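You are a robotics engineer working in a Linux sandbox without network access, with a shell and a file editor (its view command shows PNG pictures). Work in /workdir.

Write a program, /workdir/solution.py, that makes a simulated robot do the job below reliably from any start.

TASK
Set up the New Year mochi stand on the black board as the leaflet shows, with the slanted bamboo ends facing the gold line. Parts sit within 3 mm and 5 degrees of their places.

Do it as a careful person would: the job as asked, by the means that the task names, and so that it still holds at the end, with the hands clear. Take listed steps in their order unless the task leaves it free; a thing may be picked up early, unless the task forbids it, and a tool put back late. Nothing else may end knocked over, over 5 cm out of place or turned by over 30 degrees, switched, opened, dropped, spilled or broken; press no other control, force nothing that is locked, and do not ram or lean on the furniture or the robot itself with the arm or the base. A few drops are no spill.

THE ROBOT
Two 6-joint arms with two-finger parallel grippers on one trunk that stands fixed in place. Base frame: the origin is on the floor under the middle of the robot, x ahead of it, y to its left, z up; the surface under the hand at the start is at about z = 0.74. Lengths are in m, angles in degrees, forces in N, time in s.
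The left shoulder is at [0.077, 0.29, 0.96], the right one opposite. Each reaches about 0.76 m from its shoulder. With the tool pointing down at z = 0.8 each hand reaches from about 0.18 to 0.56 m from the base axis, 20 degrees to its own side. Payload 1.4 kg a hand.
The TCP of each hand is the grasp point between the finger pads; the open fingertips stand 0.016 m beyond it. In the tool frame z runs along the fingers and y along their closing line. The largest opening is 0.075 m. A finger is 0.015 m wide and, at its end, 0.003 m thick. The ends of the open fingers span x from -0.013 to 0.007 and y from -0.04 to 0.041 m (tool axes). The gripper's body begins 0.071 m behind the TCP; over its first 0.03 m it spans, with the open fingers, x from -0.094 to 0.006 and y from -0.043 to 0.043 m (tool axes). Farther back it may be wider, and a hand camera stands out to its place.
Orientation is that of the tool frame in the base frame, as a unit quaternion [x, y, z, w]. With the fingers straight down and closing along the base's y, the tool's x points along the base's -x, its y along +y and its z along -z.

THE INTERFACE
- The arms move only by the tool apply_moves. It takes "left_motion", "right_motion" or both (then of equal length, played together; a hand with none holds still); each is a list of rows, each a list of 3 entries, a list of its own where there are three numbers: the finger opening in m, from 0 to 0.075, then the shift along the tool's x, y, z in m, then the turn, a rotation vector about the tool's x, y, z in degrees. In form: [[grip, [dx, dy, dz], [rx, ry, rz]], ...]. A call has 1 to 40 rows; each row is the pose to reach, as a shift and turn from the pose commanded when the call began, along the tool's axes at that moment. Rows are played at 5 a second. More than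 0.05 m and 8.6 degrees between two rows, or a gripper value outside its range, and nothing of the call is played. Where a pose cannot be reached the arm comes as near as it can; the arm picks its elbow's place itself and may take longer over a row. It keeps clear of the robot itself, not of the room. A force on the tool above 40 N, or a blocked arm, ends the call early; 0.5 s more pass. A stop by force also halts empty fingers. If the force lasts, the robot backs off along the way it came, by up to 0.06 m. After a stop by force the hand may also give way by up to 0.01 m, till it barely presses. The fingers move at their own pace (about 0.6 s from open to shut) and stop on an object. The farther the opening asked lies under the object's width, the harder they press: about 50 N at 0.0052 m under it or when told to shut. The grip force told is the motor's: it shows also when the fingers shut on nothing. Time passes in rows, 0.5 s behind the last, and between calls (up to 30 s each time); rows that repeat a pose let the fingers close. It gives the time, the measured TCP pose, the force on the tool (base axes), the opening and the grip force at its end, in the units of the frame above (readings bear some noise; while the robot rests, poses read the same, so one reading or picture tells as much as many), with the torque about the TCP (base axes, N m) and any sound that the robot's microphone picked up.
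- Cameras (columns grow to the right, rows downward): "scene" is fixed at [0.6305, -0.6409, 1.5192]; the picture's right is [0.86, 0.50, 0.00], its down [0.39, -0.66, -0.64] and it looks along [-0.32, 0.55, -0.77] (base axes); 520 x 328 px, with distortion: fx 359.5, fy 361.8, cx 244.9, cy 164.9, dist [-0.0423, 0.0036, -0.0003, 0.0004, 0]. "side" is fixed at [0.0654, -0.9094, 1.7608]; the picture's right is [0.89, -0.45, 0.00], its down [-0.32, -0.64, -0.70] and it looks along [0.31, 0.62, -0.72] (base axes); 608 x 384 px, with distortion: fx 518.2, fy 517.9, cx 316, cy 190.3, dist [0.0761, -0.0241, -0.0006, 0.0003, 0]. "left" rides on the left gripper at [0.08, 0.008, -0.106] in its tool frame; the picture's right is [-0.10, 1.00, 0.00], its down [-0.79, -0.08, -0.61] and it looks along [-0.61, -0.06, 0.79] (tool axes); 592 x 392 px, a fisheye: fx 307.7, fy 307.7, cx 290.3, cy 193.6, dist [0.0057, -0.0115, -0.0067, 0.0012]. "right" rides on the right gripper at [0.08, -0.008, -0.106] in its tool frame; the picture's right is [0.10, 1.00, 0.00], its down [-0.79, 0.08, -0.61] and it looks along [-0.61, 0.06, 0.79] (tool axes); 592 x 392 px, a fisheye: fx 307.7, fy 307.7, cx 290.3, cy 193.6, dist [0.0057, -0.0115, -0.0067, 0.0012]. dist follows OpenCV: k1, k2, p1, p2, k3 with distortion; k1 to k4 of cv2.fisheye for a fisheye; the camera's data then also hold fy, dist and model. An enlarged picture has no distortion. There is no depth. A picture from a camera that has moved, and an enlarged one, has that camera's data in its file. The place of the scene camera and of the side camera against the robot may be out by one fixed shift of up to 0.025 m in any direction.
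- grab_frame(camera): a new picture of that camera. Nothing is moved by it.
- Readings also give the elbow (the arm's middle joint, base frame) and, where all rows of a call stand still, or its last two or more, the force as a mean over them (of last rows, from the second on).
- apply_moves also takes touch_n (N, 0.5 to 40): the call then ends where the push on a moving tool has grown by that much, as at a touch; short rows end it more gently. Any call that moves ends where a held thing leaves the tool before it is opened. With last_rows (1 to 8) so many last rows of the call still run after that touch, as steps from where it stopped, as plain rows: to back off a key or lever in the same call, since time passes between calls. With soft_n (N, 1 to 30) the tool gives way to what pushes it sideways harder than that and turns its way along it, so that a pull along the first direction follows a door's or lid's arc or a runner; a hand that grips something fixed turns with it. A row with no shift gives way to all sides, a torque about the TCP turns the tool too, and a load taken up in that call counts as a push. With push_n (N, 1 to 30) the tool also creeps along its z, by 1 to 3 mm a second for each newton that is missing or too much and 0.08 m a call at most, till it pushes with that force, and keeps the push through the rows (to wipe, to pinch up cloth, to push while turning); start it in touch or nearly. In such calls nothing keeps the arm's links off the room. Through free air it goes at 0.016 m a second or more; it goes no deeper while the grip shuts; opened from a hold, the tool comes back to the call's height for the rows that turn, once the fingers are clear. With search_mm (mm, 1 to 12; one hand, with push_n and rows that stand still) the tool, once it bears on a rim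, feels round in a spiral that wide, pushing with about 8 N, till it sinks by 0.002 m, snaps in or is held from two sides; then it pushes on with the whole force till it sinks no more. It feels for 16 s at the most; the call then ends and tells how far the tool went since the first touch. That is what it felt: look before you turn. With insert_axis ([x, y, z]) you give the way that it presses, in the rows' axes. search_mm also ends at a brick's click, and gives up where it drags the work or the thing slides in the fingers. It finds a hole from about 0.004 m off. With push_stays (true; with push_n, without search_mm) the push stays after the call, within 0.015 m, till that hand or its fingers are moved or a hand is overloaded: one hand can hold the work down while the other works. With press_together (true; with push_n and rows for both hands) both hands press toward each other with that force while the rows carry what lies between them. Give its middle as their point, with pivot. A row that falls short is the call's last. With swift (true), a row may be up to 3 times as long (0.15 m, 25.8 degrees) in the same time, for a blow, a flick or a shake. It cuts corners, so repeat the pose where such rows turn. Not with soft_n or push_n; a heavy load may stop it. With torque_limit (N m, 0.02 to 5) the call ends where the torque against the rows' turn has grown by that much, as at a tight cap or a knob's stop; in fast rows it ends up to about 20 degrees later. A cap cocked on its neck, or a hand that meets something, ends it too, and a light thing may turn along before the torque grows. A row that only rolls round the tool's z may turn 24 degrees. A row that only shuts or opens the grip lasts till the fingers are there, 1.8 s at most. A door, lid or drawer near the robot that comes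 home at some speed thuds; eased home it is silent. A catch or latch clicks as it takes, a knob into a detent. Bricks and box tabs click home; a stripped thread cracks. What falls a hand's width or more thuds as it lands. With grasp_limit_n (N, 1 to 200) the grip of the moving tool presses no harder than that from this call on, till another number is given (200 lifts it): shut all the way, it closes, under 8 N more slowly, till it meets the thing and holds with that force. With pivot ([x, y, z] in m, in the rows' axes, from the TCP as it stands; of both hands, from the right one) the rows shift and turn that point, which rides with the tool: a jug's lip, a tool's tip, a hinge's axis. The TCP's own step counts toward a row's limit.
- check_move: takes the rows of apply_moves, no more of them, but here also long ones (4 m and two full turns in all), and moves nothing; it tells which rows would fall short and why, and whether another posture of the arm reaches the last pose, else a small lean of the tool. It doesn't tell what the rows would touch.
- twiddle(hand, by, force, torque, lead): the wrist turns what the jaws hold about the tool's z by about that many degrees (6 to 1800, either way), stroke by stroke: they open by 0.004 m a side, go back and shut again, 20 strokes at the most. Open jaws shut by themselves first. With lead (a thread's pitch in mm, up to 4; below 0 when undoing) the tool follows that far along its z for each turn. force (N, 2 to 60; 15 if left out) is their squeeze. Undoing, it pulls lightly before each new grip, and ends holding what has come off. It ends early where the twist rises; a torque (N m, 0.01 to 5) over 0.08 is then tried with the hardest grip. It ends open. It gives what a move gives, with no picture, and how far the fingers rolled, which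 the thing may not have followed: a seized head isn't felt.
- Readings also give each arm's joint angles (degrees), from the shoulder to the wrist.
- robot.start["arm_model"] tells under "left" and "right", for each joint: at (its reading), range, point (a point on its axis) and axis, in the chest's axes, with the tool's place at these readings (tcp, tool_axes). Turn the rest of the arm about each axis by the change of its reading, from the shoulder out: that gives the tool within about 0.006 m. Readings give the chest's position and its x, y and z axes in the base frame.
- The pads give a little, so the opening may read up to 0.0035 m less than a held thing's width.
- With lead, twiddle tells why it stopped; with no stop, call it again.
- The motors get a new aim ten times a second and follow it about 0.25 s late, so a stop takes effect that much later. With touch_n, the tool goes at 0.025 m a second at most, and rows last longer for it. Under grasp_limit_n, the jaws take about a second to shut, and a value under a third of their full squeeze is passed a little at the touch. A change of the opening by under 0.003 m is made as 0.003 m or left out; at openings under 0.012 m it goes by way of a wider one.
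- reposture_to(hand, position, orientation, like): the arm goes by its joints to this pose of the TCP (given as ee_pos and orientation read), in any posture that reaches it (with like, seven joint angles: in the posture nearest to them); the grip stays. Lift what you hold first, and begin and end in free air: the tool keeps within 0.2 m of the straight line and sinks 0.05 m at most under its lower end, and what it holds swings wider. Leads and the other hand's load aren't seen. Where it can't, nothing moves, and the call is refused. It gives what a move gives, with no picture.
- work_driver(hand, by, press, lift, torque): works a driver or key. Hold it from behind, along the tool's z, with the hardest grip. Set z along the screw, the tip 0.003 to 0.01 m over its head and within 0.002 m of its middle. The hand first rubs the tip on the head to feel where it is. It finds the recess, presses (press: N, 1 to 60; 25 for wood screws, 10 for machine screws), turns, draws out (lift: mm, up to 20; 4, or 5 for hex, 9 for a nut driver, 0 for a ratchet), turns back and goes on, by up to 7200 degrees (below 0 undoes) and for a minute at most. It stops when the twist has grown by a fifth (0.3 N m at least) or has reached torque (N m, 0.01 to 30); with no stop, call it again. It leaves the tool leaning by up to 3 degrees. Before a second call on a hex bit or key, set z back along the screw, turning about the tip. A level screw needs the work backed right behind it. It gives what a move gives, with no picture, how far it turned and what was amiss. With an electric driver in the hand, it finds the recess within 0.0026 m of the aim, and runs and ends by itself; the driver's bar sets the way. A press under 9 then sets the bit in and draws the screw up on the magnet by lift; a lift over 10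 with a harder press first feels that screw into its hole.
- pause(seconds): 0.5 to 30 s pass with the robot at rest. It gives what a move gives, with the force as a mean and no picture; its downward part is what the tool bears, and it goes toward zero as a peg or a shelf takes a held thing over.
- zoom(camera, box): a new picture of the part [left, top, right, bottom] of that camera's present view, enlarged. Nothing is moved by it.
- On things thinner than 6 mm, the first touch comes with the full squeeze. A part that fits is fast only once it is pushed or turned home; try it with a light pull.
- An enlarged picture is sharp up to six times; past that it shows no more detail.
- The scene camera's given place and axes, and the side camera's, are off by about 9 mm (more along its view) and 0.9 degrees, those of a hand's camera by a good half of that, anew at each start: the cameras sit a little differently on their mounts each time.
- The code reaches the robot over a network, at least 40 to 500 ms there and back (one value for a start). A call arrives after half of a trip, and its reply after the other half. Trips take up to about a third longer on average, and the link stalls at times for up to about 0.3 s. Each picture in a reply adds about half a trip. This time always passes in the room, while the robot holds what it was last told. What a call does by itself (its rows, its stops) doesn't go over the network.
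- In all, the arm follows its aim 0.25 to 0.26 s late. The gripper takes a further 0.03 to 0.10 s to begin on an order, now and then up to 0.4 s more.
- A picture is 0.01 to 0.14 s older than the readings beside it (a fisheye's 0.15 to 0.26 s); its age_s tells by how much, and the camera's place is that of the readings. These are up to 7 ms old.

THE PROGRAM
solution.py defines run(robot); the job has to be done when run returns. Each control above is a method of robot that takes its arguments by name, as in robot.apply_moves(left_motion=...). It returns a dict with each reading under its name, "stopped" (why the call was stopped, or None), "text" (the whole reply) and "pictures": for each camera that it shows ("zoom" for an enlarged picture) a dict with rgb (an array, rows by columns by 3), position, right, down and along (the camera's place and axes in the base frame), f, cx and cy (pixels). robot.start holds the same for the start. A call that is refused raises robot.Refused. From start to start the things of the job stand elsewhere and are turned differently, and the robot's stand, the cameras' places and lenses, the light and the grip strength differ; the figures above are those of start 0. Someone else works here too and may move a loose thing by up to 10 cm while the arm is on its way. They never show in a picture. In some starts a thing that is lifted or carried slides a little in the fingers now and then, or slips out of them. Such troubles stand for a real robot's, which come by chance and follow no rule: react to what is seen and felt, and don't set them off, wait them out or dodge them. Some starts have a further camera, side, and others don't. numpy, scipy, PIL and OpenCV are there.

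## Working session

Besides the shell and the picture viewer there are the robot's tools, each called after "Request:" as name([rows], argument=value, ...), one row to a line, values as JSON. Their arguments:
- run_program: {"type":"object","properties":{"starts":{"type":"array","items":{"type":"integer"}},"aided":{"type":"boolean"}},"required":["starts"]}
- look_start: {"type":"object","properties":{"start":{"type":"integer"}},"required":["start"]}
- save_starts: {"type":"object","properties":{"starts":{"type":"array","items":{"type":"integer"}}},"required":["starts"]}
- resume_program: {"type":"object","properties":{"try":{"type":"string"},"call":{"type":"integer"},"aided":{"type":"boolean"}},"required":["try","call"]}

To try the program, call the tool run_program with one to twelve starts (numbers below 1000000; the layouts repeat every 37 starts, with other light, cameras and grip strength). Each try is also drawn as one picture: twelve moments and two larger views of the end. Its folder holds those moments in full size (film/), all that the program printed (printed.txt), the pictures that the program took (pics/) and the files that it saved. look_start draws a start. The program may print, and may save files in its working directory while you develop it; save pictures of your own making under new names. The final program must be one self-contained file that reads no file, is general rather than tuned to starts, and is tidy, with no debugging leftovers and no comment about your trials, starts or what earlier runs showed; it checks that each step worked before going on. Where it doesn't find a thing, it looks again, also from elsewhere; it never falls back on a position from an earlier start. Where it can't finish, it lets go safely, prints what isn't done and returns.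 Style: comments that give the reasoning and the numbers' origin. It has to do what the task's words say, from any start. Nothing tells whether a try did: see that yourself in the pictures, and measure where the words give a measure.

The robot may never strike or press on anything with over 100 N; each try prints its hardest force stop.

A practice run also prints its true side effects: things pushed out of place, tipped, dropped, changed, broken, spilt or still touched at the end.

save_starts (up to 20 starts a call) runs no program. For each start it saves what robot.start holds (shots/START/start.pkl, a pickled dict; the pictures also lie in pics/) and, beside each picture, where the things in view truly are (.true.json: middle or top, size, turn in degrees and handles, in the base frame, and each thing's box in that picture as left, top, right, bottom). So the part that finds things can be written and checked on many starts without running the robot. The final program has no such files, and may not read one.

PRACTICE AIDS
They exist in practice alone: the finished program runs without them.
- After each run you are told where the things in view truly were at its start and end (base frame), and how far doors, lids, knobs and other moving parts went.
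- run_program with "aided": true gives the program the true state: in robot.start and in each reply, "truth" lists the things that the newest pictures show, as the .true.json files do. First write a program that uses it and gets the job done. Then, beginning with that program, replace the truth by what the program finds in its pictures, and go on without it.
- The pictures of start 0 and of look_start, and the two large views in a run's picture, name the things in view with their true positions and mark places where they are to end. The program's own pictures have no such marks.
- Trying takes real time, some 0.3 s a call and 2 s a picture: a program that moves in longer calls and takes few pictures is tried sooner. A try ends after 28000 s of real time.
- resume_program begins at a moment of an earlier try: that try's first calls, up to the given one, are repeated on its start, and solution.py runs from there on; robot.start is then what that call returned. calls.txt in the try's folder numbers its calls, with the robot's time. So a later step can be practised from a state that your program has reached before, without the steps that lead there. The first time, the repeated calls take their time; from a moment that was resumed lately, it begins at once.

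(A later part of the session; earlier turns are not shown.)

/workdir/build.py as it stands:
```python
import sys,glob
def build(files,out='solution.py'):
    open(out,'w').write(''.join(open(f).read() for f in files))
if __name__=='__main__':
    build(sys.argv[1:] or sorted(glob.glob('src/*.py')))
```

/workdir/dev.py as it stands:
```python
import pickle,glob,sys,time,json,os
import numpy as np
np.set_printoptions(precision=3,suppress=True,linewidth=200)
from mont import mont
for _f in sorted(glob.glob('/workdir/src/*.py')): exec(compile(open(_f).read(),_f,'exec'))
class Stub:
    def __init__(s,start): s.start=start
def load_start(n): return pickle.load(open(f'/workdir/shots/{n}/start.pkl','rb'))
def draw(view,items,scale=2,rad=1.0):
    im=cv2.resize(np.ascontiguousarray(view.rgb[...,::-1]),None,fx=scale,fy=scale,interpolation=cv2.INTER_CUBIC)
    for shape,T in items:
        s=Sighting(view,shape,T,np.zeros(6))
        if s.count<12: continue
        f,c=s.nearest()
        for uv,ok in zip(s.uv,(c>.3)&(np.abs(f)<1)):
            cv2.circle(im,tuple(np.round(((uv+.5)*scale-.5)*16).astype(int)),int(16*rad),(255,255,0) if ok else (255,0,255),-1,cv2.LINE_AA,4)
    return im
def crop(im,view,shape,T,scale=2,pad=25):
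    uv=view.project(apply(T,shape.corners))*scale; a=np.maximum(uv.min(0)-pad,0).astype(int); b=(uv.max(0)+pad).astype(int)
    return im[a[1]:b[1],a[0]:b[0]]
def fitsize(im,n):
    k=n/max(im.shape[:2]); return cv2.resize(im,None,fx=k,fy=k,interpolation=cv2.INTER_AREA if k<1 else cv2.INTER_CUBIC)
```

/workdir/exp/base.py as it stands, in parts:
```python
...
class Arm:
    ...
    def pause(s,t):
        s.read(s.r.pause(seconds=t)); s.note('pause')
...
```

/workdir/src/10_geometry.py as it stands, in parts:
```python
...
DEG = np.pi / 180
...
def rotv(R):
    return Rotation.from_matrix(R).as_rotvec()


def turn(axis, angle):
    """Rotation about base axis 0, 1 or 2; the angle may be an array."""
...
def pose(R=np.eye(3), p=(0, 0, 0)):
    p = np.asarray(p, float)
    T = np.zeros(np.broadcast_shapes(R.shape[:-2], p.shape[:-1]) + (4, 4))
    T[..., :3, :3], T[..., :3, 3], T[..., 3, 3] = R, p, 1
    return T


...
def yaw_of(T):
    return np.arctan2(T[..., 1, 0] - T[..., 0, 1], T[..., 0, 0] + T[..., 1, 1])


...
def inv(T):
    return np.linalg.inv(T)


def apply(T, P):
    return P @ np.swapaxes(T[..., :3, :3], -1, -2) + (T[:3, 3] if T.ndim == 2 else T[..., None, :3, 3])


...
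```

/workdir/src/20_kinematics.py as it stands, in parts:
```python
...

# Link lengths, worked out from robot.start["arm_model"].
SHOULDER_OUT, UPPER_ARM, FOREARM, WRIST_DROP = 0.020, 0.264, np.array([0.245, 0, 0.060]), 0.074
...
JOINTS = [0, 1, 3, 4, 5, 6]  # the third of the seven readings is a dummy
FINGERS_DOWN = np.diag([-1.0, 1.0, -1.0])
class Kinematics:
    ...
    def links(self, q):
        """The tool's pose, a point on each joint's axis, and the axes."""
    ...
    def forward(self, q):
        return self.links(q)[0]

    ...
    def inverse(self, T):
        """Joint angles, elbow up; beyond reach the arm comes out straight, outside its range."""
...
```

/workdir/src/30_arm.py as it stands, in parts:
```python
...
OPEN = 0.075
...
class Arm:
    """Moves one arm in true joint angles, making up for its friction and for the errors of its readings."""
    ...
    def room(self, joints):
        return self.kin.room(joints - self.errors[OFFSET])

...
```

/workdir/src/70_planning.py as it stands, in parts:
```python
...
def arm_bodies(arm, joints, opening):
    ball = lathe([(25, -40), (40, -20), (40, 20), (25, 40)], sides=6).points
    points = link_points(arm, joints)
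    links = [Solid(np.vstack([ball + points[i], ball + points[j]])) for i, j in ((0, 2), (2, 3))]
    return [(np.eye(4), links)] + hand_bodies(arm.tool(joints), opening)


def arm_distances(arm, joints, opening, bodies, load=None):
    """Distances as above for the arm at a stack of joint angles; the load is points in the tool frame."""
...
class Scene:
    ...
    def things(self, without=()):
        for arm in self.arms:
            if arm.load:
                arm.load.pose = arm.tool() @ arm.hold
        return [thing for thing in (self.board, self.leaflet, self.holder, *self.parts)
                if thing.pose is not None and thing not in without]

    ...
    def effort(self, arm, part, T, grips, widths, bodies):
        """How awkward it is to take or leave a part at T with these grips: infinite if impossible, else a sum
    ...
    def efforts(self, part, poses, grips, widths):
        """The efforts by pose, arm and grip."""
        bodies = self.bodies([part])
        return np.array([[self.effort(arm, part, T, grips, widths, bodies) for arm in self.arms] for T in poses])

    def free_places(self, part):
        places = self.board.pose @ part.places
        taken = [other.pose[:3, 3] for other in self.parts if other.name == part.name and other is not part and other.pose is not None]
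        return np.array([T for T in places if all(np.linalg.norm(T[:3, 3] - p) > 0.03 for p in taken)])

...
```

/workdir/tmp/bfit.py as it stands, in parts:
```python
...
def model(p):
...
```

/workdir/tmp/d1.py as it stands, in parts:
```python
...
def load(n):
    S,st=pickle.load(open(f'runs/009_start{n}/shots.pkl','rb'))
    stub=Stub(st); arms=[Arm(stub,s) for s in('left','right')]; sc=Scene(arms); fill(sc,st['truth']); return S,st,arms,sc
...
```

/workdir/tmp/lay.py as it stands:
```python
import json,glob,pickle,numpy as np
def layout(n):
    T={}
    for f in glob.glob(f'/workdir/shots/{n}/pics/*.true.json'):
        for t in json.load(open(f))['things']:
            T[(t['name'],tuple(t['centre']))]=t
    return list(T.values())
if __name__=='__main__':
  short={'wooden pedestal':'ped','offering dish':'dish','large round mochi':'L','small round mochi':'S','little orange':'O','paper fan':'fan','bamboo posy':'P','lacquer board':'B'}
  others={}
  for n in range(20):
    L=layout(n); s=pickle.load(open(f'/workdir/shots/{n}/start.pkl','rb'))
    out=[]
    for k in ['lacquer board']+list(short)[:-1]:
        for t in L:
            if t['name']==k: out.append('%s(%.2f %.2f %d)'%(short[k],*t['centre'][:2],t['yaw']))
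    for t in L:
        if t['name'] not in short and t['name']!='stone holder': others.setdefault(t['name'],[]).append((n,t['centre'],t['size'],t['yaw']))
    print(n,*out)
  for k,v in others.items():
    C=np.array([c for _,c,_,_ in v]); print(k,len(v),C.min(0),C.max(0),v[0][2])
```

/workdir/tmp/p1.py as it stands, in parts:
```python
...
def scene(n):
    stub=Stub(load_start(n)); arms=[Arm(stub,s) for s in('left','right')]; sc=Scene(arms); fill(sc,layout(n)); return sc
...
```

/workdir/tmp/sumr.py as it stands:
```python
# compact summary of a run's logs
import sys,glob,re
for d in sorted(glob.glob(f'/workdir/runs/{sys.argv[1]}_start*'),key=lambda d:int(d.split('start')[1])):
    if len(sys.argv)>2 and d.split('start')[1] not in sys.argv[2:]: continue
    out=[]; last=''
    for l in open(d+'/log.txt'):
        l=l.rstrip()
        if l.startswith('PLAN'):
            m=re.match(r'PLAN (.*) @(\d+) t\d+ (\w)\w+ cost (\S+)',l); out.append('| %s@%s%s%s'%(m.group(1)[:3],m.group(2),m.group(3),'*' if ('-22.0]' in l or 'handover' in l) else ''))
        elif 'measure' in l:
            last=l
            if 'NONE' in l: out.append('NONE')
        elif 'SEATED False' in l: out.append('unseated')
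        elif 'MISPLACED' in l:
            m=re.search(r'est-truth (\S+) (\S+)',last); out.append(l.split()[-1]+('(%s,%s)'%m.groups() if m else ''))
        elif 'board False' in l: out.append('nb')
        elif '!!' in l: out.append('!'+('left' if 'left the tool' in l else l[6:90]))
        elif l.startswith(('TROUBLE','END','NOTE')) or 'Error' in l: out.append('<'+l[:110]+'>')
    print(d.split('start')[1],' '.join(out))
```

```bash
cd /workdir; cp -r src bak/src_ctx5; (timeout 500 python3 tmp/p1.py 0 1 2 3 4 5 6 7 8 9 > tmp/pa.txt 2>&1 &  timeout 500 python3 tmp/p1.py 10 11 12 13 14 15 16 17 18 19 > tmp/pb.txt 2>&1; wait); cat tmp/pa.txt tmp/pb.txt; python3 build.py src/*.py exp/hook.py
```

```text
0 10s ped l 0.3 29°/61>29°/36 | dis r 0.1 19°/38>19°/57 | lar r 1.0 19°/38>19°/53 | sma r 0.7 19°/60>19°/51 | ora r 0.8 19°/27>19°/12 | fan r 0.3 35°/18>35°/21 | pos l 0.5 19°/38>19°/16 | pos r 0.3 19°/35>19°/26
1 8s ped l 0.2 19°/48>19°/49 | dis l 0.1 19°/61>19°/39 | lar r 1.1 40°/54>40°/48 | sma r 0.8 29°/64>29°/39 | ora l 0.9 19°/50>19°/8 | fan* r 2.8 70°/34>70°/45 (l 0.44 0.18 0.82 14; 54°/22>54°/18) | pos l 0.4 40°/34>40°/52 | pos r 0.4 40°/41>40°/57
2 8s ped l 0.3 29°/42>29°/38 | dis l 0.2 29°/73>29°/45 | lar r 1.0 29°/44>29°/58 | sma r 0.7 19°/49>19°/41 | ora r 0.5 29°/71>29°/52 | fan* r 2.9 70°/23>70°/48 (l 0.48 0.12 0.78 45; 65°/37>65°/28) | pos l 0.7 19°/37>19°/24 | pos r 0.4 29°/41>29°/57
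3 11s ped l 0.1 19°/53>19°/50 | dis l 0.1 19°/50>19°/49 | lar r 1.0 19°/41>19°/41 | sma r 0.8 29°/49>29°/62 | ora l 0.5 19°/56>19°/39 | fan r 0.3 45°/44>45°/41 | pos l 0.4 29°/37>29°/63 | pos r 0.9 40°/26>40°/52
4 10s ped r 0.1 19°/55>19°/60 | dis l 0.2 29°/71>29°/50 | lar r 1.0 19°/40>19°/53 | sma r 0.7 19°/55>19°/51 | ora r 0.7 40°/19>40°/45 | fan l 1.3 80°/24>80°/23 | pos l 1.3 0°/44>0°/25 | pos r 1.3 0°/53>0°/39
5 5s ped r 0.2 29°/71>29°/57 | dis l 0.4 40°/53>40°/33 | lar r 1.0 29°/57>29°/54 | sma r 0.7 29°/62>29°/54 | ora r 2.0 19°/19>19°/15 | fan* r 4.2 70°/52>70°/26 (l 0.44 -0.24 0.78 45; 85°/36>85°/17) | pos l 0.5 40°/35>40°/60 | pos* r 1.5 29°/56>29°/50 | pos r 0.4 40°/44>40°/56
6 9s pedestal FAIL | dis l 0.1 19°/68>19°/47 | lar r 1.1 40°/44>40°/48 | sma r 0.8 29°/45>29°/39 | ora r 0.6 40°/57>40°/55 | fan* r 2.8 70°/34>70°/55 (l 0.40 0.24 0.78 29; 54°/17>54°/18) | pos l 0.3 19°/47>19°/21 | pos r 0.4 40°/45>40°/57
7 12s ped l 0.2 29°/49>29°/51 | dis l 0.1 19°/32>19°/42 | lar r 1.0 19°/56>19°/48 | sma r 0.7 19°/36>19°/48 | ora r 1.3 0°/37>0°/16 | fan r 0.3 45°/40>45°/39 | pos r 0.4 19°/39>19°/35 | pos l 0.4 29°/60>29°/65
8 11s ped r 0.1 19°/58>19°/60 | dis l 0.2 29°/47>29°/49 | lar r 1.0 29°/57>29°/68 | sma r 0.7 19°/54>19°/51 | ora r 0.5 10°/52>10°/29 | fan r 0.4 29°/27>29°/18 | pos l 0.4 40°/53>40°/53 | pos r 0.4 29°/37>29°/54
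9 10s ped l 0.2 19°/39>19°/40 | dis l 0.1 19°/63>19°/42 | lar r 1.1 29°/60>29°/62 | sma r 0.7 19°/53>19°/48 | ora r 0.5 19°/50>19°/43 | fan r 0.5 35°/27>35°/14 | pos r 0.4 40°/64>40°/52 | pos r 1.2 19°/38>19°/20
10 10s ped l 0.2 19°/26>19°/40 | dis l 0.2 29°/59>29°/62 | lar r 1.0 19°/54>19°/48 | sma r 0.7 19°/39>19°/48 | ora r 0.5 29°/58>29°/58 | fan r 0.7 45°/23>45°/13 | pos l 0.4 19°/18>19°/22 | pos r 0.5 19°/39>19°/18
11 7s ped l 0.2 29°/33>29°/42 | dis l 0.1 19°/63>19°/42 | lar r 1.1 29°/53>29°/48 | sma r 0.7 29°/73>29°/53 | ora r 0.6 40°/53>40°/43 | fan* r 2.8 70°/41>70°/57 (l 0.44 0.18 0.78 29; 59°/37>59°/30) | pos l 0.4 40°/45>40°/54 | pos* r 1.5 19°/56>19°/40 | pos r 0.4 40°/41>40°/54
12 11s ped l 0.1 19°/60>19°/49 | dis l 0.2 29°/71>29°/48 | lar r 1.1 29°/57>29°/39 | sma l 0.7 29°/64>29°/61 | ora l 0.7 19°/45>19°/27 | fan* r 2.8 70°/33>70°/45 (l 0.44 0.18 0.82 14; 54°/22>54°/18) | pos l 0.8 40°/51>40°/43 | pos* r 1.4 19°/62>19°/64 | pos l 0.3 19°/34>19°/21
13 11s ped l 0.2 19°/30>19°/40 | dis l 0.1 19°/57>19°/41 | lar r 1.0 19°/30>19°/48 | sma r 0.7 19°/38>19°/48 | ora r 0.6 29°/52>29°/44 | fan* r 3.9 59°/50>59°/62 (l 0.48 0.18 0.78 45; 65°/37>65°/29) | pos l 0.4 19°/39>19°/22 | pos r 1.9 0°/8>0°/36
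14 9s ped r 0.1 19°/43>19°/55 | dis l 0.1 19°/43>19°/42 | lar r 1.8 19°/23>19°/24 | sma r 0.7 19°/39>19°/48 | ora r 0.5 19°/48>19°/43 | fan r 0.4 45°/37>45°/39 | pos l 0.7 0°/49>0°/30 | pos r 0.3 19°/37>19°/35
15 6s ped r 0.2 29°/54>29°/57 | dis l 0.4 40°/69>40°/33 | lar r 1.0 29°/59>29°/54 | sma r 0.7 29°/49>29°/54 | ora r 0.5 29°/45>29°/52 | fan* r 3.0 35°/13>35°/23 (l 0.36 -0.12 0.78 0; 85°/26>85°/17) | pos l 0.4 40°/66>40°/54 | pos* r 1.5 19°/60>19°/53 | pos r 0.4 40°/44>40°/56
16 9s ped l 0.2 29°/74>29°/55 | dis l 0.1 19°/65>19°/42 | lar r 1.5 40°/28>40°/64 | sma r 0.7 19°/58>19°/48 | ora r 1.0 10°/14>10°/22 | fan r 0.4 40°/33>40°/34 | pos l 0.7 0°/50>0°/30 | pos r 0.4 29°/72>29°/62
17 6s ped l 0.2 29°/73>29°/54 | dis l 0.1 19°/66>19°/42 | lar r 1.1 29°/47>29°/48 | sma r 0.7 29°/46>29°/54 | ora r 0.8 40°/28>40°/65 | fan* r 2.8 70°/24>70°/57 (l 0.44 0.18 0.78 29; 59°/37>59°/30) | pos r 0.6 29°/37>29°/58 | pos l 0.4 40°/68>40°/54
18 7s ped l 0.2 29°/45>29°/54 | dis l 0.2 19°/64>19°/36 | lar r 1.1 29°/45>29°/48 | sma l 0.7 29°/68>29°/56 | ora l 0.6 40°/28>40°/45 | fan r 0.6 65°/29>65°/27 | pos l 0.4 29°/46>29°/67 | pos* r 1.7 40°/36>40°/51 | pos r 0.4 40°/48>40°/62
19 14s ped l 0.1 10°/40>10°/46 | dis l 0.2 29°/60>29°/53 | lar l 1.0 19°/39>19°/54 | sma l 0.7 19°/50>19°/52 | ora l 0.7 10°/50>10°/23 | fan l 0.9 65°/30>65°/23 | pos l 0.3 19°/52>19°/28 | pos* r 1.5 19°/45>19°/39 | pos r 0.4 40°/41>40°/61
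```

```bash
cd /workdir; cat tmp/lay.py; cat > tmp/q1.py <<'E'
from p1 import *
sc=scene(6)
for t in sc.things(): print(t.name, np.round(t.pose[:3,3],3), round(yaw_of(t.pose)/DEG))
p=sc.parts[0]
h=sc.efforts(p,[p.pose],p.grips,p.widths)[0]; print(h)
print(sc.efforts(p,sc.free_places(p),p.grips,p.widths).min(0))
for a in sc.arms: print(sc.effort(a,p,p.pose,p.grips,p.widths,None))
E
PYTHONPATH=.:tmp python3 tmp/q1.py
```

```text
import json,glob,pickle,numpy as np
def layout(n):
    T={}
    for f in glob.glob(f'/workdir/shots/{n}/pics/*.true.json'):
        for t in json.load(open(f))['things']:
            T[(t['name'],tuple(t['centre']))]=t
    return list(T.values())
if __name__=='__main__':
  short={'wooden pedestal':'ped','offering dish':'dish','large round mochi':'L','small round mochi':'S','little orange':'O','paper fan':'fan','bamboo posy':'P','lacquer board':'B'}
  others={}
  for n in range(20):
    L=layout(n); s=pickle.load(open(f'/workdir/shots/{n}/start.pkl','rb'))
    out=[]
    for k in ['lacquer board']+list(short)[:-1]:
        for t in L:
            if t['name']==k: out.append('%s(%.2f %.2f %d)'%(short[k],*t['centre'][:2],t['yaw']))
    for t in L:
        if t['name'] not in short and t['name']!='stone holder': others.setdefault(t['name'],[]).append((n,t['centre'],t['size'],t['yaw']))
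    print(n,*out)
  for k,v in others.items():
    C=np.array([c for _,c,_,_ in v]); print(k,len(v),C.min(0),C.max(0),v[0][2])Traceback (most recent call last):
  File "/workdir/tmp/q1.py", line 1, in <module>
    from p1 import *
  File "/workdir/tmp/p1.py", line 2, in <module>
    from dev import *
  File "/workdir/dev.py", line 4, in <module>
    from mont import mont
  File "/workdir/mont.py", line 1, in <module>
    import sys, cv2, numpy as np
ModuleNotFoundError: No module named 'cv2'
```

Request:
run_program(starts=[1,16,18], aided=true)

```text
start 1: the program ran to its end; ended at 255 s after 139 calls; force stops 0; side effects: ny fan is still touched; picture: runs/017_start1/film.png
truly, at the start (base frame, m): wooden pedestal middle [0.379, 0.03, 0.764], turned 28.0 degrees; offering dish middle [0.535, 0.331, 0.753], turned 95.0 degrees; large round mochi middle [0.506, -0.322, 0.751], turned -127.0 degrees; small round mochi middle [0.472, -0.138, 0.749], turned -167.0 degrees; little orange middle [0.35, 0.127, 0.752], turned 64.0 degrees; paper fan middle [0.583, -0.207, 0.827], turned -90.0 degrees; bamboo posy middle [0.408, 0.388, 0.791], turned 28.0 degrees; bamboo posy middle [0.377, -0.094, 0.791], turned -167.0 degrees; teacup lid middle [0.37, -0.59, 0.755], turned 90.0 degrees; lacquer board middle [0.508, 0.055, 0.756], turned -90.0 degrees; blue teacup middle [0.34, -0.7, 0.773], turned 90.0 degrees; wooden saucer middle [0.47, -0.68, 0.748], turned 90.0 degrees; stone holder middle [0.584, -0.207, 0.757], turned -90.0 degrees
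truly, at the end (base frame, m): wooden pedestal middle [0.502, 0.056, 0.786], turned 0.0 degrees; offering dish middle [0.502, 0.056, 0.815], turned 90.0 degrees; large round mochi middle [0.502, 0.055, 0.825], turned -161.0 degrees; small round mochi middle [0.503, 0.057, 0.846], turned 156.0 degrees; little orange middle [0.503, 0.054, 0.868], turned -89.0 degrees; paper fan middle [0.395, 0.241, 0.857], turned -59.0 degrees; bamboo posy middle [0.408, 0.388, 0.791], turned 28.0 degrees; bamboo posy middle [0.377, -0.094, 0.791], turned -167.0 degrees; lacquer board middle [0.508, 0.055, 0.756], turned -90.0 degrees; stone holder middle [0.585, -0.207, 0.757], turned -89.0 degrees; mochi stand leaflet middle [0.766, 0.029, 0.873], turned -92.0 degrees
EXC <run_path>.Trouble: the left arm: a row fell short

start 16: the program ran to its end; ended at 278 s after 167 calls; force stops 0; side effects: ny fan is still touched; picture: runs/017_start16/film.png
truly, at the start (base frame, m): wooden pedestal middle [0.544, 0.346, 0.764], turned 9.0 degrees; offering dish middle [0.512, 0.191, 0.753], turned 0.0 degrees; large round mochi middle [0.659, -0.239, 0.751], turned -22.0 degrees; small round mochi middle [0.417, -0.443, 0.749], turned -168.0 degrees; little orange middle [0.334, -0.06, 0.752], turned 74.0 degrees; paper fan middle [0.448, -0.237, 0.827], turned -99.0 degrees; bamboo posy middle [0.385, 0.179, 0.791], turned 142.0 degrees; bamboo posy middle [0.531, -0.297, 0.791], turned -178.0 degrees; lacquer board middle [0.458, -0.045, 0.756], turned -90.0 degrees; teacup lid middle [0.32, -0.69, 0.755], turned 90.0 degrees; stone holder middle [0.45, -0.237, 0.757], turned -99.0 degrees; blue teacup middle [0.29, -0.8, 0.773], turned 90.0 degrees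; mochi stand leaflet middle [0.704, 0.033, 0.873], turned -88.0 degrees
truly, at the end (base frame, m): wooden pedestal middle [0.452, -0.045, 0.786], turned 0.0 degrees; offering dish middle [0.452, -0.045, 0.815], turned 0.0 degrees; large round mochi middle [0.451, -0.046, 0.825], turned -74.0 degrees; small round mochi middle [0.451, -0.045, 0.846], turned -93.0 degrees; little orange middle [0.451, -0.047, 0.868], turned -93.0 degrees; paper fan middle [0.511, -0.043, 0.858], turned -90.0 degrees; bamboo posy middle [0.385, 0.179, 0.791], turned 142.0 degrees; bamboo posy middle [0.531, -0.297, 0.791], turned -178.0 degrees; lacquer board middle [0.458, -0.045, 0.756], turned -90.0 degrees; mochi stand leaflet middle [0.704, 0.033, 0.873], turned -88.0 degrees; stone holder middle [0.45, -0.238, 0.757], turned -99.0 degrees
EXC <run_path>.Trouble: the left arm: a row fell short

start 18: the program ran to its end; ended at 270 s after 156 calls; force stops 0; side effects: ny fan is still touched; picture: runs/017_start18/film.png
truly, at the start (base frame, m): wooden pedestal middle [0.371, 0.17, 0.764], turned -46.0 degrees; offering dish middle [0.525, 0.334, 0.753], turned 172.0 degrees; large round mochi middle [0.389, -0.184, 0.751], turned -148.0 degrees; small round mochi middle [0.371, -0.03, 0.749], turned -134.0 degrees; little orange middle [0.353, 0.073, 0.752], turned 137.0 degrees; paper fan middle [0.502, -0.196, 0.827], turned -116.0 degrees; bamboo posy middle [0.399, 0.39, 0.791], turned -81.0 degrees; bamboo posy middle [0.686, -0.258, 0.791], turned -18.0 degrees; lacquer board middle [0.508, 0.005, 0.756], turned -90.0 degrees; stone holder middle [0.503, -0.197, 0.757], turned -116.0 degrees
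truly, at the end (base frame, m): wooden pedestal middle [0.502, 0.005, 0.786], turned 0.0 degrees; offering dish middle [0.503, 0.005, 0.815], turned 90.0 degrees; large round mochi middle [0.503, 0.004, 0.825], turned 173.0 degrees; small round mochi middle [0.502, 0.005, 0.846], turned -173.0 degrees; little orange middle [0.501, 0.004, 0.868], turned -91.0 degrees; paper fan middle [0.499, -0.195, 0.872], turned -116.0 degrees; bamboo posy middle [0.399, 0.39, 0.791], turned -81.0 degrees; bamboo posy middle [0.686, -0.258, 0.791], turned -18.0 degrees; stone holder middle [0.502, -0.197, 0.757], turned -116.0 degrees; lacquer board middle [0.508, 0.005, 0.756], turned -90.0 degrees; thumb nut middle [0.402, 0.635, 0.749], turned 90.0 degrees; thumb nut middle [0.402, 0.715, 0.749], turned 90.0 degrees; wooden pusher middle [0.492, 0.615, 0.768], turned 90.0 degrees; wooden pusher middle [0.492, 0.7, 0.768], turned 90.0 degrees; mochi stand leaflet middle [0.753, 0.11, 0.873], turned -103.0 degrees
EXC <run_path>.Trouble: the right arm: no clear way
```

```bash
cd /workdir; python3 tmp/sumr.py 017; for s in 1 16 18; do echo == $s; awk '/PLAN fan/{f=1} f' runs/017_start$s/log.txt | grep -v '^  File\|^    \|Traceback' | cut -c1-200; done; echo $PYTHONPATH
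```

```text
1 | ped@20l 0.08(0.2,0.0) | dis@42l 0.38(-0.2,0.1) | lar@64r 0.22(-0.4,0.2) | sma@87r 0.69(-1.2,-0.0) | ora@108l 0.22(-0.6,1.3) | fan@128r* !139 left hand out of reach, approached as far as the arm can: row 32 (row 32: the ar <TROUBLE @139 t255 the left arm: a row fell short> <END @139 t255 cpu 23>
16 | ped@20l 0.26(0.7,-0.1) | dis@47l 0.38(1.0,0.3) | lar@68r 0.85(0.4,0.5) | lar@97r 0.36(0.5,0.4) | sma@115r 0.40(1.4,-0.3) | ora@135r 0.45(1.7,0.8) | fan@157r !167 left hand out of reach, approached as far as the arm can: row 27 (row 27: the ar <TROUBLE @167 t278 the left arm: a row fell short> <END @167 t278 cpu 27>
18 | ped@20l 0.20(0.6,-0.1) | dis@45l 0.29(-0.2,-0.4) | lar@73r NONE <TROUBLE @77 t136 the large mochi isn't where it was> | lar@79r 0.37(-0.4,0.2) | sma@104l 0.32(-0.1,0.7) | ora@124l 0.38(-0.1,0.7) | fan@146r <TROUBLE @156 t270 the right arm: no clear way> <END @156 t270 cpu 21>
== 1
PLAN fan @128 t221 right cost 2.7 70/35  > 70/55 goal [-101.0, 185.0, 18.0] handover
  measure fan @132 t231 q0.91 n243 [-1.1 0.8 1.8 | -0.2 -0.1 -0.2] est-truth 0.5 0.5 z0.5 yaw 0.1 lean 0.4/1
  approach @133 t237 [-0.2 0.4 1.5 | 0.0 -0.2 0.1]
  measure fan @135 t237 q0.91 n122 [0.1 -0.4 -0.0 | 0.1 -0.1 -0.1] est-truth 0.5 0.1 z0.5 yaw 0.1 lean 0.5/1
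  grip @136 t239 0.0 -> 9.1 mm 51.4 N
   !! 139 left hand out of reach, approached as far as the arm can: row 32 (row 32: the arm would meet the other arm; short by 0.007 m and 1.0 degrees)
TROUBLE @139 t255 the left arm: a row fell short
<run_path>.Trouble: the left arm: a row fell short

END @139 t255 cpu 23
== 16
PLAN fan @157 t251 right cost 0.3 40/31  > 40/38 goal [66.0, 0.0, -17.0] 
  measure fan @160 t257 q0.69 n286 [0.5 1.6 2.0 | -0.1 -0.2 -0.2] est-truth 1.4 1.2 z0.7 yaw -0.5 lean 0.7/1
  approach @161 t262 [0.6 -1.3 -0.3 | -0.3 0.4 0.0]
  measure fan @163 t262 q0.79 n288 [0.0 0.2 0.8 | -0.1 0.1 -0.1] est-truth 1.6 1.6 z1.4 yaw -0.6 lean 0.7/1
  grip @164 t264 0.0 -> 2.2 mm 56.6 N
   !! 167 left hand out of reach, approached as far as the arm can: row 27 (row 27: the arm would meet the other arm; short by 0.016 m and 2.0 degrees)
TROUBLE @167 t278 the left arm: a row fell short
<run_path>.Trouble: the left arm: a row fell short

END @167 t278 cpu 27
== 18
PLAN fan @146 t247 right cost 1.1 69/24  > 70/21 goal [66.0, -0.0, -17.0] 
  measure fan @150 t258 q0.75 n254 [-1.8 1.7 3.5 | -0.4 -0.4 -0.1] est-truth -0.8 1.2 z2.1 yaw 0.1 lean 1.0/1
  approach @151 t264 [1.4 -2.0 -0.3 | -0.2 -0.1 -0.6]
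  measure fan @153 t264 q0.63 n297 [0.3 -0.1 0.5 | -0.1 -0.1 0.2] est-truth -0.7 1.2 z2.6 yaw 0.2 lean 1.2/1
  nudge [-0.5 0.4 0.2 | 0.5 0.1 -0.1]
  grip @155 t267 0.0 -> 2.0 mm 60.3 N
TROUBLE @156 t270 the right arm: no clear way
<run_path>.Trouble: the right arm: no clear way

END @156 t270 cpu 21
```

```bash
cd /workdir; tail -n 30 runs/017_start1/calls_text.txt | cut -c1-600; echo; tail -n 24 runs/017_start16/calls_text.txt | cut -c1-600
```

```text
right_moment: [-0.1, 0.02, 0.08]
right_gripper_width: 0.0091
right_grasp_force: 50.8
right_joint angles: [65.8, 52.1, 0.0, 84.8, -22.4, 122.4, 19.4]
right_elbow: [0.1542, -0.0918, 1.122]
right joints allow a turn about the tool's z of: [90.0, -140.0]
chest position: [0.0, -0.0001, 0.96]
chest axes: [[1.0, 0.0, 0.0], [0.0, 1.0, 0.0], [0.0, 0.0, 1.0]]
--- 139 apply_moves left_motion=35 rows, last [0.075, 0.3572, -0.6181, 0.0177, 36.6345, -42.739, 67.1272]
time_s: 255.3
left_ee_pos: [0.4437, -0.1426, 0.9555]
left_orientation: [0.2, 0.883, -0.103, 0.412]
left_contact_force: [-4.3, 5.9, -1.3]
left_moment: [0.07, 0.07, -0.07]
left_gripper_width: 0.0749
left_grasp_force: 0.2
left_joint angles: [53.4, 39.7, 0.0, 68.0, 25.2, 110.2, 19.0]
left_elbow: [0.1721, 0.1492, 1.1628]
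left hand out of reach, approached as far as the arm can: row 32 (row 32: the arm would meet the other arm; short by 0.007 m and 1.0 degrees)
right_ee_pos: [0.3868, 0.2386, 0.8554]
right_orientation: [-0.178, 0.801, 0.18, 0.542]
right_contact_force: [-2.0, -4.3, 1.3]
right_moment: [-0.05, 0.0, 0.05]
right_gripper_width: 0.0091
right_grasp_force: 50.7
right_joint angles: [65.8, 52.1, 0.0, 84.6, -22.4, 122.5, 19.5]
right_elbow: [0.1542, -0.0918, 1.122]
left joints allow a turn about the tool's z of: [0.0, -100.0]
chest position: [0.0, -0.0001, 0.96]
chest axes: [[1.0, 0.0, 0.0], [0.0, 1.0, 0.0], [0.0, 0.0, 1.0]]

chest position: [-0.0002, 0.0001, 0.9599]
chest axes: [[1.0, 0.0, 0.0], [0.0, 1.0, 0.0], [0.0, 0.0, 1.0]]
--- 167 apply_moves left_motion=31 rows, last [0.075, 0.4316, -0.5159, 0.0373, 38.4248, -42.97, 81.424]
time_s: 277.5
left_ee_pos: [0.3552, -0.1074, 0.9488]
left_orientation: [0.275, 0.875, -0.103, 0.385]
left_contact_force: [-1.8, 4.8, -0.2]
left_moment: [0.05, 0.01, -0.08]
left_gripper_width: 0.0749
left_grasp_force: 0.1
left_joint angles: [58.9, 22.9, 0.0, 93.4, 19.9, 109.0, 16.4]
left_elbow: [0.123, 0.195, 1.203]
left hand out of reach, approached as far as the arm can: row 27 (row 27: the arm would meet the other arm; short by 0.016 m and 2.0 degrees)
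right_ee_pos: [0.5125, -0.0634, 0.9096]
right_orientation: [0.675, -0.652, -0.239, -0.251]
right_contact_force: [-2.5, -0.3, 0.5]
right_moment: [0.02, 0.06, 0.05]
right_gripper_width: 0.0022
right_grasp_force: 56.8
right_joint angles: [19.8, 44.7, 0.0, 61.9, 57.0, 52.4, -66.6]
right_elbow: [0.253, -0.2301, 1.1479]
left joints allow a turn about the tool's z of: [0.0, -100.0]
chest position: [-0.0002, 0.0001, 0.9599]
chest axes: [[1.0, 0.0, 0.0], [0.0, 1.0, 0.0], [0.0, 0.0, 1.0]]
```

```bash
cd /workdir; ls runs/017_start16/film | head -30; export PYTHONPATH=$PYTHONPATH:/workdir/tmp; python3 tmp/q1.py; cat > tmp/q2.py <<'E'
from p1 import *
sc=scene(1)
L,R=sc.arms
def q(a): return np.array(a)[JOINTS]*DEG
for ql,qr in [([53.4, 39.7, 0.0, 68.0, 25.2, 110.2, 19.0],[65.8, 52.1, 0.0, 84.6, -22.4, 122.5, 19.5]),([58.9, 22.9, 0.0, 93.4, 19.9, 109.0, 16.4],[19.8, 44.7, 0.0, 61.9, 57.0, 52.4, -66.6])]:
    ql,qr=q(ql),q(qr)
    def chain(a,qq):
        T,P,_=a.kin.links(qq); 
        return dict(upper=(P[1],P[2]),fore=(P[2],P[3]),wrist=(P[3],P[4]),roll=(P[4],apply(T,np.array([-0.044,0,-0.08]))),fing=(apply(T,np.array([-0.044,0,-0.08])),T[:3,3]),cam=(apply(T,np.array([0,0,-0.12])),apply(T,np.array([0.08,0,-0.12]))))
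    A,B=chain(L,ql),chain(R,qr)
    res=[]
    for a,(p0,p1) in A.items():
        for b,(r0,r1) in B.items():
            d=np.linalg.norm(np.linspace(p0,p1,30)[:,None]-np.linspace(r0,r1,30)[None],axis=-1).min(); res.append((round(d*1000),a,b))
    print(sorted(res)[:6]); print(arm_distances(L,ql[None],OPEN,arm_bodies(R,qr,0.005)))
E
python3 tmp/q2.py
```

```text
00_0s.png
01_17s.png
02_47s.png
03_64s.png
04_81s.png
05_98s.png
06_119s.png
07_144s.png
08_171s.png
09_193s.png
10_238s.png
11_278s.png
board [0.502 0.055 0.762] 0
fan holder [ 0.584 -0.213  0.74 ] -1
pedestal [0.661 0.287 0.74 ] 32
dish [0.501 0.283 0.74 ] -164
large mochi [ 0.44  -0.165  0.74 ] 65
small mochi [ 0.388 -0.258  0.74 ] -166
orange [ 0.513 -0.262  0.74 ] -25
fan [ 0.583 -0.213  0.747] -1
posy [0.347 0.165 0.74 ] 168
posy [ 0.385 -0.036  0.74 ] -45
[[  inf   inf   inf   inf   inf 2.043 0.382   inf   inf   inf   inf   inf   inf   inf   inf   inf   inf   inf   inf   inf   inf   inf   inf   inf   inf   inf   inf   inf   inf   inf   inf 0.607]
 [  inf   inf   inf   inf   inf   inf   inf   inf   inf   inf   inf   inf   inf   inf   inf   inf   inf   inf   inf   inf   inf   inf   inf   inf   inf   inf   inf   inf   inf   inf   inf   inf]]
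[[0.584 0.829 1.327 0.272 0.096 0.1   0.136 0.192 0.584 0.829 1.327 0.272 0.096 0.1   0.136 0.192 0.584 0.829 1.327 0.272 0.096 0.1   0.136 0.192 0.584 0.829 1.327 0.272 0.096 0.1   0.136 0.192]
 [  inf   inf   inf   inf   inf 0.223 0.163 0.202   inf   inf   inf   inf   inf 0.223 0.163 0.202   inf   inf   inf   inf   inf 0.223 0.163 0.202   inf   inf   inf   inf   inf 0.223 0.163 0.202]]
[  inf   inf   inf   inf   inf 1.987 0.149 0.145   inf   inf   inf   inf   inf   inf   inf   inf   inf   inf   inf   inf   inf   inf   inf   inf   inf   inf   inf   inf   inf   inf   inf 0.463]
[inf inf inf inf inf inf inf inf inf inf inf inf inf inf inf inf inf inf inf inf inf inf inf inf inf inf inf inf inf inf inf inf]
[(120, 'fore', 'fore'), (158, 'wrist', 'fore'), (161, 'fore', 'upper'), (166, 'cam', 'fore'), (173, 'upper', 'fore'), (174, 'fore', 'wrist')]
[[0.04  0.035 0.04  0.04  0.04  0.04 ]]
[(147, 'fing', 'fore'), (147, 'roll', 'fore'), (160, 'fing', 'fing'), (160, 'wrist', 'fore'), (165, 'fing', 'roll'), (168, 'fing', 'cam')]
[[0.04  0.025 0.04  0.04  0.04  0.04 ]]
```

```bash
cd /workdir; cat > exp/probe.py <<'E'


import pickle
def run(robot):
    rep=robot.pause(seconds=0.5)
    st=dict(rep); st['arm_model']=MODEL; st['chest position']=[0,0,0.96]
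    class R: start=st
    R.apply_moves=robot.apply_moves
    L,Rr=Arm(R,'left'),Arm(R,'right')
    rng=np.random.default_rng(0); out=[]
    T0=L.kin.forward(L.q)
    tipR=Rr.kin.forward(Rr.q)
    print(rep['text'])
    for k in range(6):
        while True:
            T=pose(turn(2,rng.uniform(-100,20)*DEG)@turn(1,-rng.uniform(20,85)*DEG)@FINGERS_DOWN@turn(2,rng.uniform(-60,60)*DEG),tipR[:3,3]+rng.normal(size=3)*.03)
            q=L.kin.inverse(T)
            if L.kin.room(q)>5*DEG: break
        path=np.linspace(L.q,q,41)[1:]
        steps=inv(T0)@L.kin.forward(path)
        r=robot.check_move(left_motion=[[0.02,S[:3,3].tolist(),(rotv(S[:3,:3])/DEG).tolist()] for S in steps])
        print(k,{k:v for k,v in r.items()})
E
python3 - <<'E'
import pickle,numpy as np
s=pickle.load(open('/workdir/shots/1/start.pkl','rb'))
import json
def conv(x):
    if isinstance(x,dict): return {k:conv(v) for k,v in x.items()}
    if isinstance(x,np.ndarray): return x.tolist()
    if isinstance(x,(list,tuple)): return [conv(v) for v in x]
    return x
open('/workdir/exp/model.py','w').write('\nMODEL='+repr(conv(s['arm_model']))+'\n')
E
python3 build.py src/*.py exp/model.py exp/probe.py; tail -n 5 runs/017_start1/calls.txt
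```

```text
135 237.6 s zoom
136 239.1 s apply_moves
137 241.6 s apply_moves
138 248.2 s apply_moves
139 255.3 s apply_moves
```

Request:
resume_program(try="017_start1", call=138)

```text
start 1: the program ran to its end; ended at 250 s after 7 calls; force stops 0; side effects: ny fan is still touched; picture: runs/018_start1/film.png
truly, at the start (base frame, m): wooden pedestal middle [0.379, 0.03, 0.764], turned 28.0 degrees; offering dish middle [0.535, 0.331, 0.753], turned 95.0 degrees; large round mochi middle [0.506, -0.322, 0.751], turned -127.0 degrees; small round mochi middle [0.472, -0.138, 0.749], turned -167.0 degrees; little orange middle [0.35, 0.127, 0.752], turned 64.0 degrees; paper fan middle [0.583, -0.207, 0.827], turned -90.0 degrees; bamboo posy middle [0.408, 0.388, 0.791], turned 28.0 degrees; bamboo posy middle [0.377, -0.094, 0.791], turned -167.0 degrees; teacup lid middle [0.37, -0.59, 0.755], turned 90.0 degrees; lacquer board middle [0.508, 0.055, 0.756], turned -90.0 degrees; blue teacup middle [0.34, -0.7, 0.773], turned 90.0 degrees; wooden saucer middle [0.47, -0.68, 0.748], turned 90.0 degrees; stone holder middle [0.584, -0.207, 0.757], turned -90.0 degrees
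truly, at the end (base frame, m): wooden pedestal middle [0.502, 0.056, 0.786], turned 0.0 degrees; offering dish middle [0.502, 0.056, 0.815], turned 90.0 degrees; large round mochi middle [0.502, 0.055, 0.825], turned -161.0 degrees; small round mochi middle [0.503, 0.057, 0.846], turned 156.0 degrees; little orange middle [0.503, 0.054, 0.868], turned -89.0 degrees; paper fan middle [0.395, 0.241, 0.857], turned -59.0 degrees; bamboo posy middle [0.408, 0.388, 0.791], turned 28.0 degrees; bamboo posy middle [0.377, -0.094, 0.791], turned -167.0 degrees; lacquer board middle [0.508, 0.055, 0.756], turned -90.0 degrees; thumb nut middle [0.402, 0.685, 0.749], turned 90.0 degrees; wooden pusher middle [0.492, 0.665, 0.768], turned 90.0 degrees; thumb nut middle [0.402, 0.765, 0.749], turned 90.0 degrees; wooden pusher middle [0.492, 0.75, 0.768], turned 90.0 degrees; mochi stand leaflet middle [0.766, 0.029, 0.873], turned -92.0 degrees
.008]
left_contact_force: [2.0, 1.6, 1.1]
left_mean force: [1.96, 2.29, 0.85]
left_moment: [-0.02, -0.07, 0.02]
left_gripper_width: 0.0445
left_grasp_force: 0.0
left_joint angles: [-53.2, 8.8, 0.0, 92.1, 77.6, 90.6, -3.8]
left_elbow: [0.0959, 0.348, 1.221]
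right_ee_pos: [0.3865, 0.238, 0.8549]
right_orientation: [-0.179, 0.802, 0.18, 0.541]
right_contact_force: [-2.0, -4.9, 0.8]
right_mean force: [-2.04, -5.29, 1.14]
right_moment: [-0.13, 0.01, 0.06]
right_gripper_width: 0.0091
right_grasp_force: 51.2
right_joint angles: [65.8, 52.1, 0.0, 84.8, -22.4, 122.4, 19.4]
right_elbow: [0.1539, -0.092, 1.1221]
chest position: [0.0, -0.0001, 0.96]
chest axes: [[1.0, 0.0, 0.0], [0.0, 1.0, 0.0], [0.0, 0.0, 1.0]]
0 {'stopped': None, 'text': 'every row is in reach', 'every row is in reach': '', 'pictures': {}}
1 {'stopped': None, 'text': 'left hand would fall short: row 38, 39, 40 (row 38: the arm would meet the other arm; short by 0.008 m and 2.0 degrees; no clear posture reaches the last pose from here; it does with the tool turned by [-13.0, 6.0, -5.0] degrees about the base axes)', 'left hand would fall short': 'row 38, 39, 40 (row 38: the arm would meet the other arm; short by 0.008 m and 2.0 degrees; no clear posture reaches the last pose from here; it does with the tool turned by [-13.0, 6.0, -5.0] degrees about the base axes)', 'pictures': {}}
2 {'stopped': None, 'text': 'every row is in reach', 'every row is in reach': '', 'pictures': {}}
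3 {'stopped': None, 'text': 'left hand would fall short: row 36, 37, 38, 39, 40 (row 36: the arm would meet the other arm; short by 0.012 m and 4.0 degrees; no clear posture reaches the last pose from here)', 'left hand would fall short': 'row 36, 37, 38, 39, 40 (row 36: the arm would meet the other arm; short by 0.012 m and 4.0 degrees; no clear posture reaches the last pose from here)', 'pictures': {}}
4 {'stopped': None, 'text': 'every row is in reach', 'every row is in reach': '', 'pictures': {}}
5 {'stopped': None, 'text': 'left hand would fall short: row 40 (row 40: the arm would meet the other arm; short by 0.006 m and 2.0 degrees; no clear posture reaches the last pose from here; it does with the tool turned by [-1.0, 4.0, -15.0] degrees about the base axes)', 'left hand would fall short': 'row 40 (row 40: the arm would meet the other arm; short by 0.006 m and 2.0 degrees; no clear posture reaches the last pose from here; it does with the tool turned by [-1.0, 4.0, -15.0] degrees about the base axes)', 'pictures': {}}
```

```bash
cd /workdir; cat > exp/probe.py <<'E'


import pickle
def run(robot):
    rep=robot.pause(seconds=0.5)
    st=dict(rep); st['arm_model']=MODEL; st['chest position']=[0,0,0.96]
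    class R: start=st
    L,Rr=Arm(R,'left'),Arm(R,'right')
    rng=np.random.default_rng(1); out=[]
    def rand(arm,p):
        for _ in range(300):
            T=pose(turn(2,arm.kin.sign*rng.uniform(-40,110)*DEG)@turn(1,-rng.uniform(-10,88)*DEG)@FINGERS_DOWN@turn(2,rng.uniform(-100,100)*DEG),p)
            q=arm.kin.inverse(T)
            if arm.kin.room(q)>5*DEG: return q
    def rows(arm,path,g):
        steps=inv(arm.kin.forward(arm.q))@arm.kin.forward(path)
        return [[g,S[:3,3].tolist(),(rotv(S[:3,:3])/DEG).tolist()] for S in steps]
    while len(out)<900:
        kind=len(out)%3
        p=np.array([rng.uniform(.3,.55),rng.uniform(-.25,.25),rng.uniform(.8,1.0)])
        if kind==0: pl=p+rng.normal(size=3)*.02
        elif kind==1: pl=p+rng.normal(size=3)*[.08,.1,.08]-[.03,.1,-.05]
        else: p=np.array([.22,-.52,.99]); pl=np.array([rng.uniform(.08,.3),rng.uniform(-.25,.3),rng.uniform(.78,1.1)])
        qr,ql=rand(Rr,p),rand(L,pl)
        if qr is None or ql is None: continue
        s=np.r_[np.zeros(6),np.linspace(0,.65,7)[1:],np.linspace(.65,1,29)[1:]][:,None]
        PL=L.q+s*(ql-L.q); PR=Rr.q+np.minimum(np.arange(1,41)/6,1)[:,None]*(qr-Rr.q)
        gl,gr=rng.choice([0.003,0.02,0.075]),rng.choice([0.003,0.075])
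        try: r=robot.check_move(left_motion=rows(L,PL,float(gl)),right_motion=rows(Rr,PR,float(gr)))
        except robot.Refused as e: print(e); continue
        out.append(dict(kind=kind,PL=PL,PR=PR,gl=gl,gr=gr,text=r['text']))
    pickle.dump(out,open('probe.pkl','wb'))
E
python3 build.py src/*.py exp/model.py exp/probe.py; grep -n "" runs/017_start1/calls.txt | sed -n 15,24p; grep -n "PLAN" runs/017_start1/log.txt
```

```text
15:15 26.6 s apply_moves
16:16 26.8 s grab_frame
17:17 30.3 s apply_moves
18:18 30.3 s grab_frame
19:19 32.6 s apply_moves
20:20 32.7 s grab_frame
21:21 49.0 s apply_moves
22:22 54.4 s apply_moves
23:23 54.5 s grab_frame
24:24 54.6 s zoom
10:PLAN pedestal @20 t33 left cost 0.2 19/48  > 19/51 goal [0.0, -0.0, 0.0] 
27:PLAN dish @42 t80 left cost 0.1 19/62  > 19/36 goal [-0.0, -0.0, 40.0] 
44:PLAN large mochi @64 t109 right cost 1.3 39/60  > 40/48 goal [0.0, 0.0, 51.0] 
62:PLAN small mochi @87 t147 right cost 0.9 29/63  > 29/39 goal [-0.0, 0.0, 75.0] 
79:PLAN orange @108 t177 left cost 0.9 20/49  > 19/8 goal [0.0, 0.0, 94.0] 
94:PLAN fan @128 t221 right cost 2.7 70/35  > 70/55 goal [-101.0, 185.0, 18.0] handover
```

Request:
resume_program(try="017_start1", call=1)

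```text
start 1: the program ran to its end; ended at 78 s after 901 calls; force stops 0; side effects: none; picture: runs/019_start1/film.png
truly, at the start (base frame, m): wooden pedestal middle [0.379, 0.03, 0.764], turned 28.0 degrees; offering dish middle [0.535, 0.331, 0.753], turned 95.0 degrees; large round mochi middle [0.506, -0.322, 0.751], turned -127.0 degrees; small round mochi middle [0.472, -0.138, 0.749], turned -167.0 degrees; little orange middle [0.35, 0.127, 0.752], turned 64.0 degrees; paper fan middle [0.583, -0.207, 0.827], turned -90.0 degrees; bamboo posy middle [0.408, 0.388, 0.791], turned 28.0 degrees; bamboo posy middle [0.377, -0.094, 0.791], turned -167.0 degrees; teacup lid middle [0.37, -0.59, 0.755], turned 90.0 degrees; lacquer board middle [0.508, 0.055, 0.756], turned -90.0 degrees; blue teacup middle [0.34, -0.7, 0.773], turned 90.0 degrees; wooden saucer middle [0.47, -0.68, 0.748], turned 90.0 degrees; stone holder middle [0.584, -0.207, 0.757], turned -90.0 degrees
truly, at the end (base frame, m): wooden pedestal middle [0.379, 0.03, 0.764], turned 28.0 degrees; offering dish middle [0.535, 0.331, 0.753], turned 95.0 degrees; large round mochi middle [0.506, -0.322, 0.751], turned -127.0 degrees; small round mochi middle [0.472, -0.138, 0.749], turned -167.0 degrees; little orange middle [0.35, 0.127, 0.752], turned 64.0 degrees; paper fan middle [0.583, -0.207, 0.827], turned -90.0 degrees; bamboo posy middle [0.408, 0.388, 0.791], turned 28.0 degrees; bamboo posy middle [0.377, -0.094, 0.791], turned -167.0 degrees; teacup lid middle [0.37, -0.59, 0.755], turned 90.0 degrees; lacquer board middle [0.508, 0.055, 0.756], turned -90.0 degrees; blue teacup middle [0.34, -0.7, 0.773], turned 90.0 degrees; wooden saucer middle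 [0.47, -0.68, 0.748], turned 90.0 degrees; stone holder middle [0.584, -0.207, 0.757], turned -90.0 degrees
```

```bash
cd /workdir; cat > tmp/q3.py <<'E'
from p1 import *
import re,collections
D=pickle.load(open('runs/019_start1/probe.pkl','rb'))
c=collections.Counter()
for d in D:
    d['hits']=re.findall(r'(left|right) hand would fall short: row ([\d, ]+) \(row (\d+): ([^;]*); short by ([\d.]+) m and ([\d.]+)',d['text'])
    c[(d['kind'],tuple((h[0],h[3]) for h in d['hits']) or d['text'][:40])]+=1
if __name__=='__main__':
  for k,v in sorted(c.items(),key=lambda kv:(kv[0][0],-kv[1])): print(k,v)
E
python3 tmp/q3.py
```

```text
(0, (('left', 'the arm would meet the other arm'),)) 107
(0, 'every row is in reach') 106
(0, (('left', 'the arm would meet the other arm'), ('right', 'the arm would meet the other arm'))) 70
(0, (('right', 'the arm would meet the other arm'),)) 17
(1, (('left', 'the arm would meet the other arm'),)) 139
(1, (('left', 'the arm would meet the other arm'), ('right', 'the arm would meet the other arm'))) 90
(1, 'every row is in reach') 52
(1, (('right', 'the arm would meet the other arm'),)) 15
(1, (('left', "the arm would meet the robot's body"),)) 3
(1, (('left', 'the arm would meet the other arm'), ('right', "the arm would meet the robot's body"))) 1
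(2, 'every row is in reach') 201
(2, (('left', "the arm would meet the robot's body"),)) 90
(2, (('left', 'the arm would meet the other arm'),)) 5
(2, (('left', 'joint 4 at its end (1 is at the shoulder)'),)) 2
(2, (('left', "the arm can't take that pose from this posture"),)) 1
(2, (('left', 'joint 6 at its end (1 is at the shoulder)'),)) 1
```

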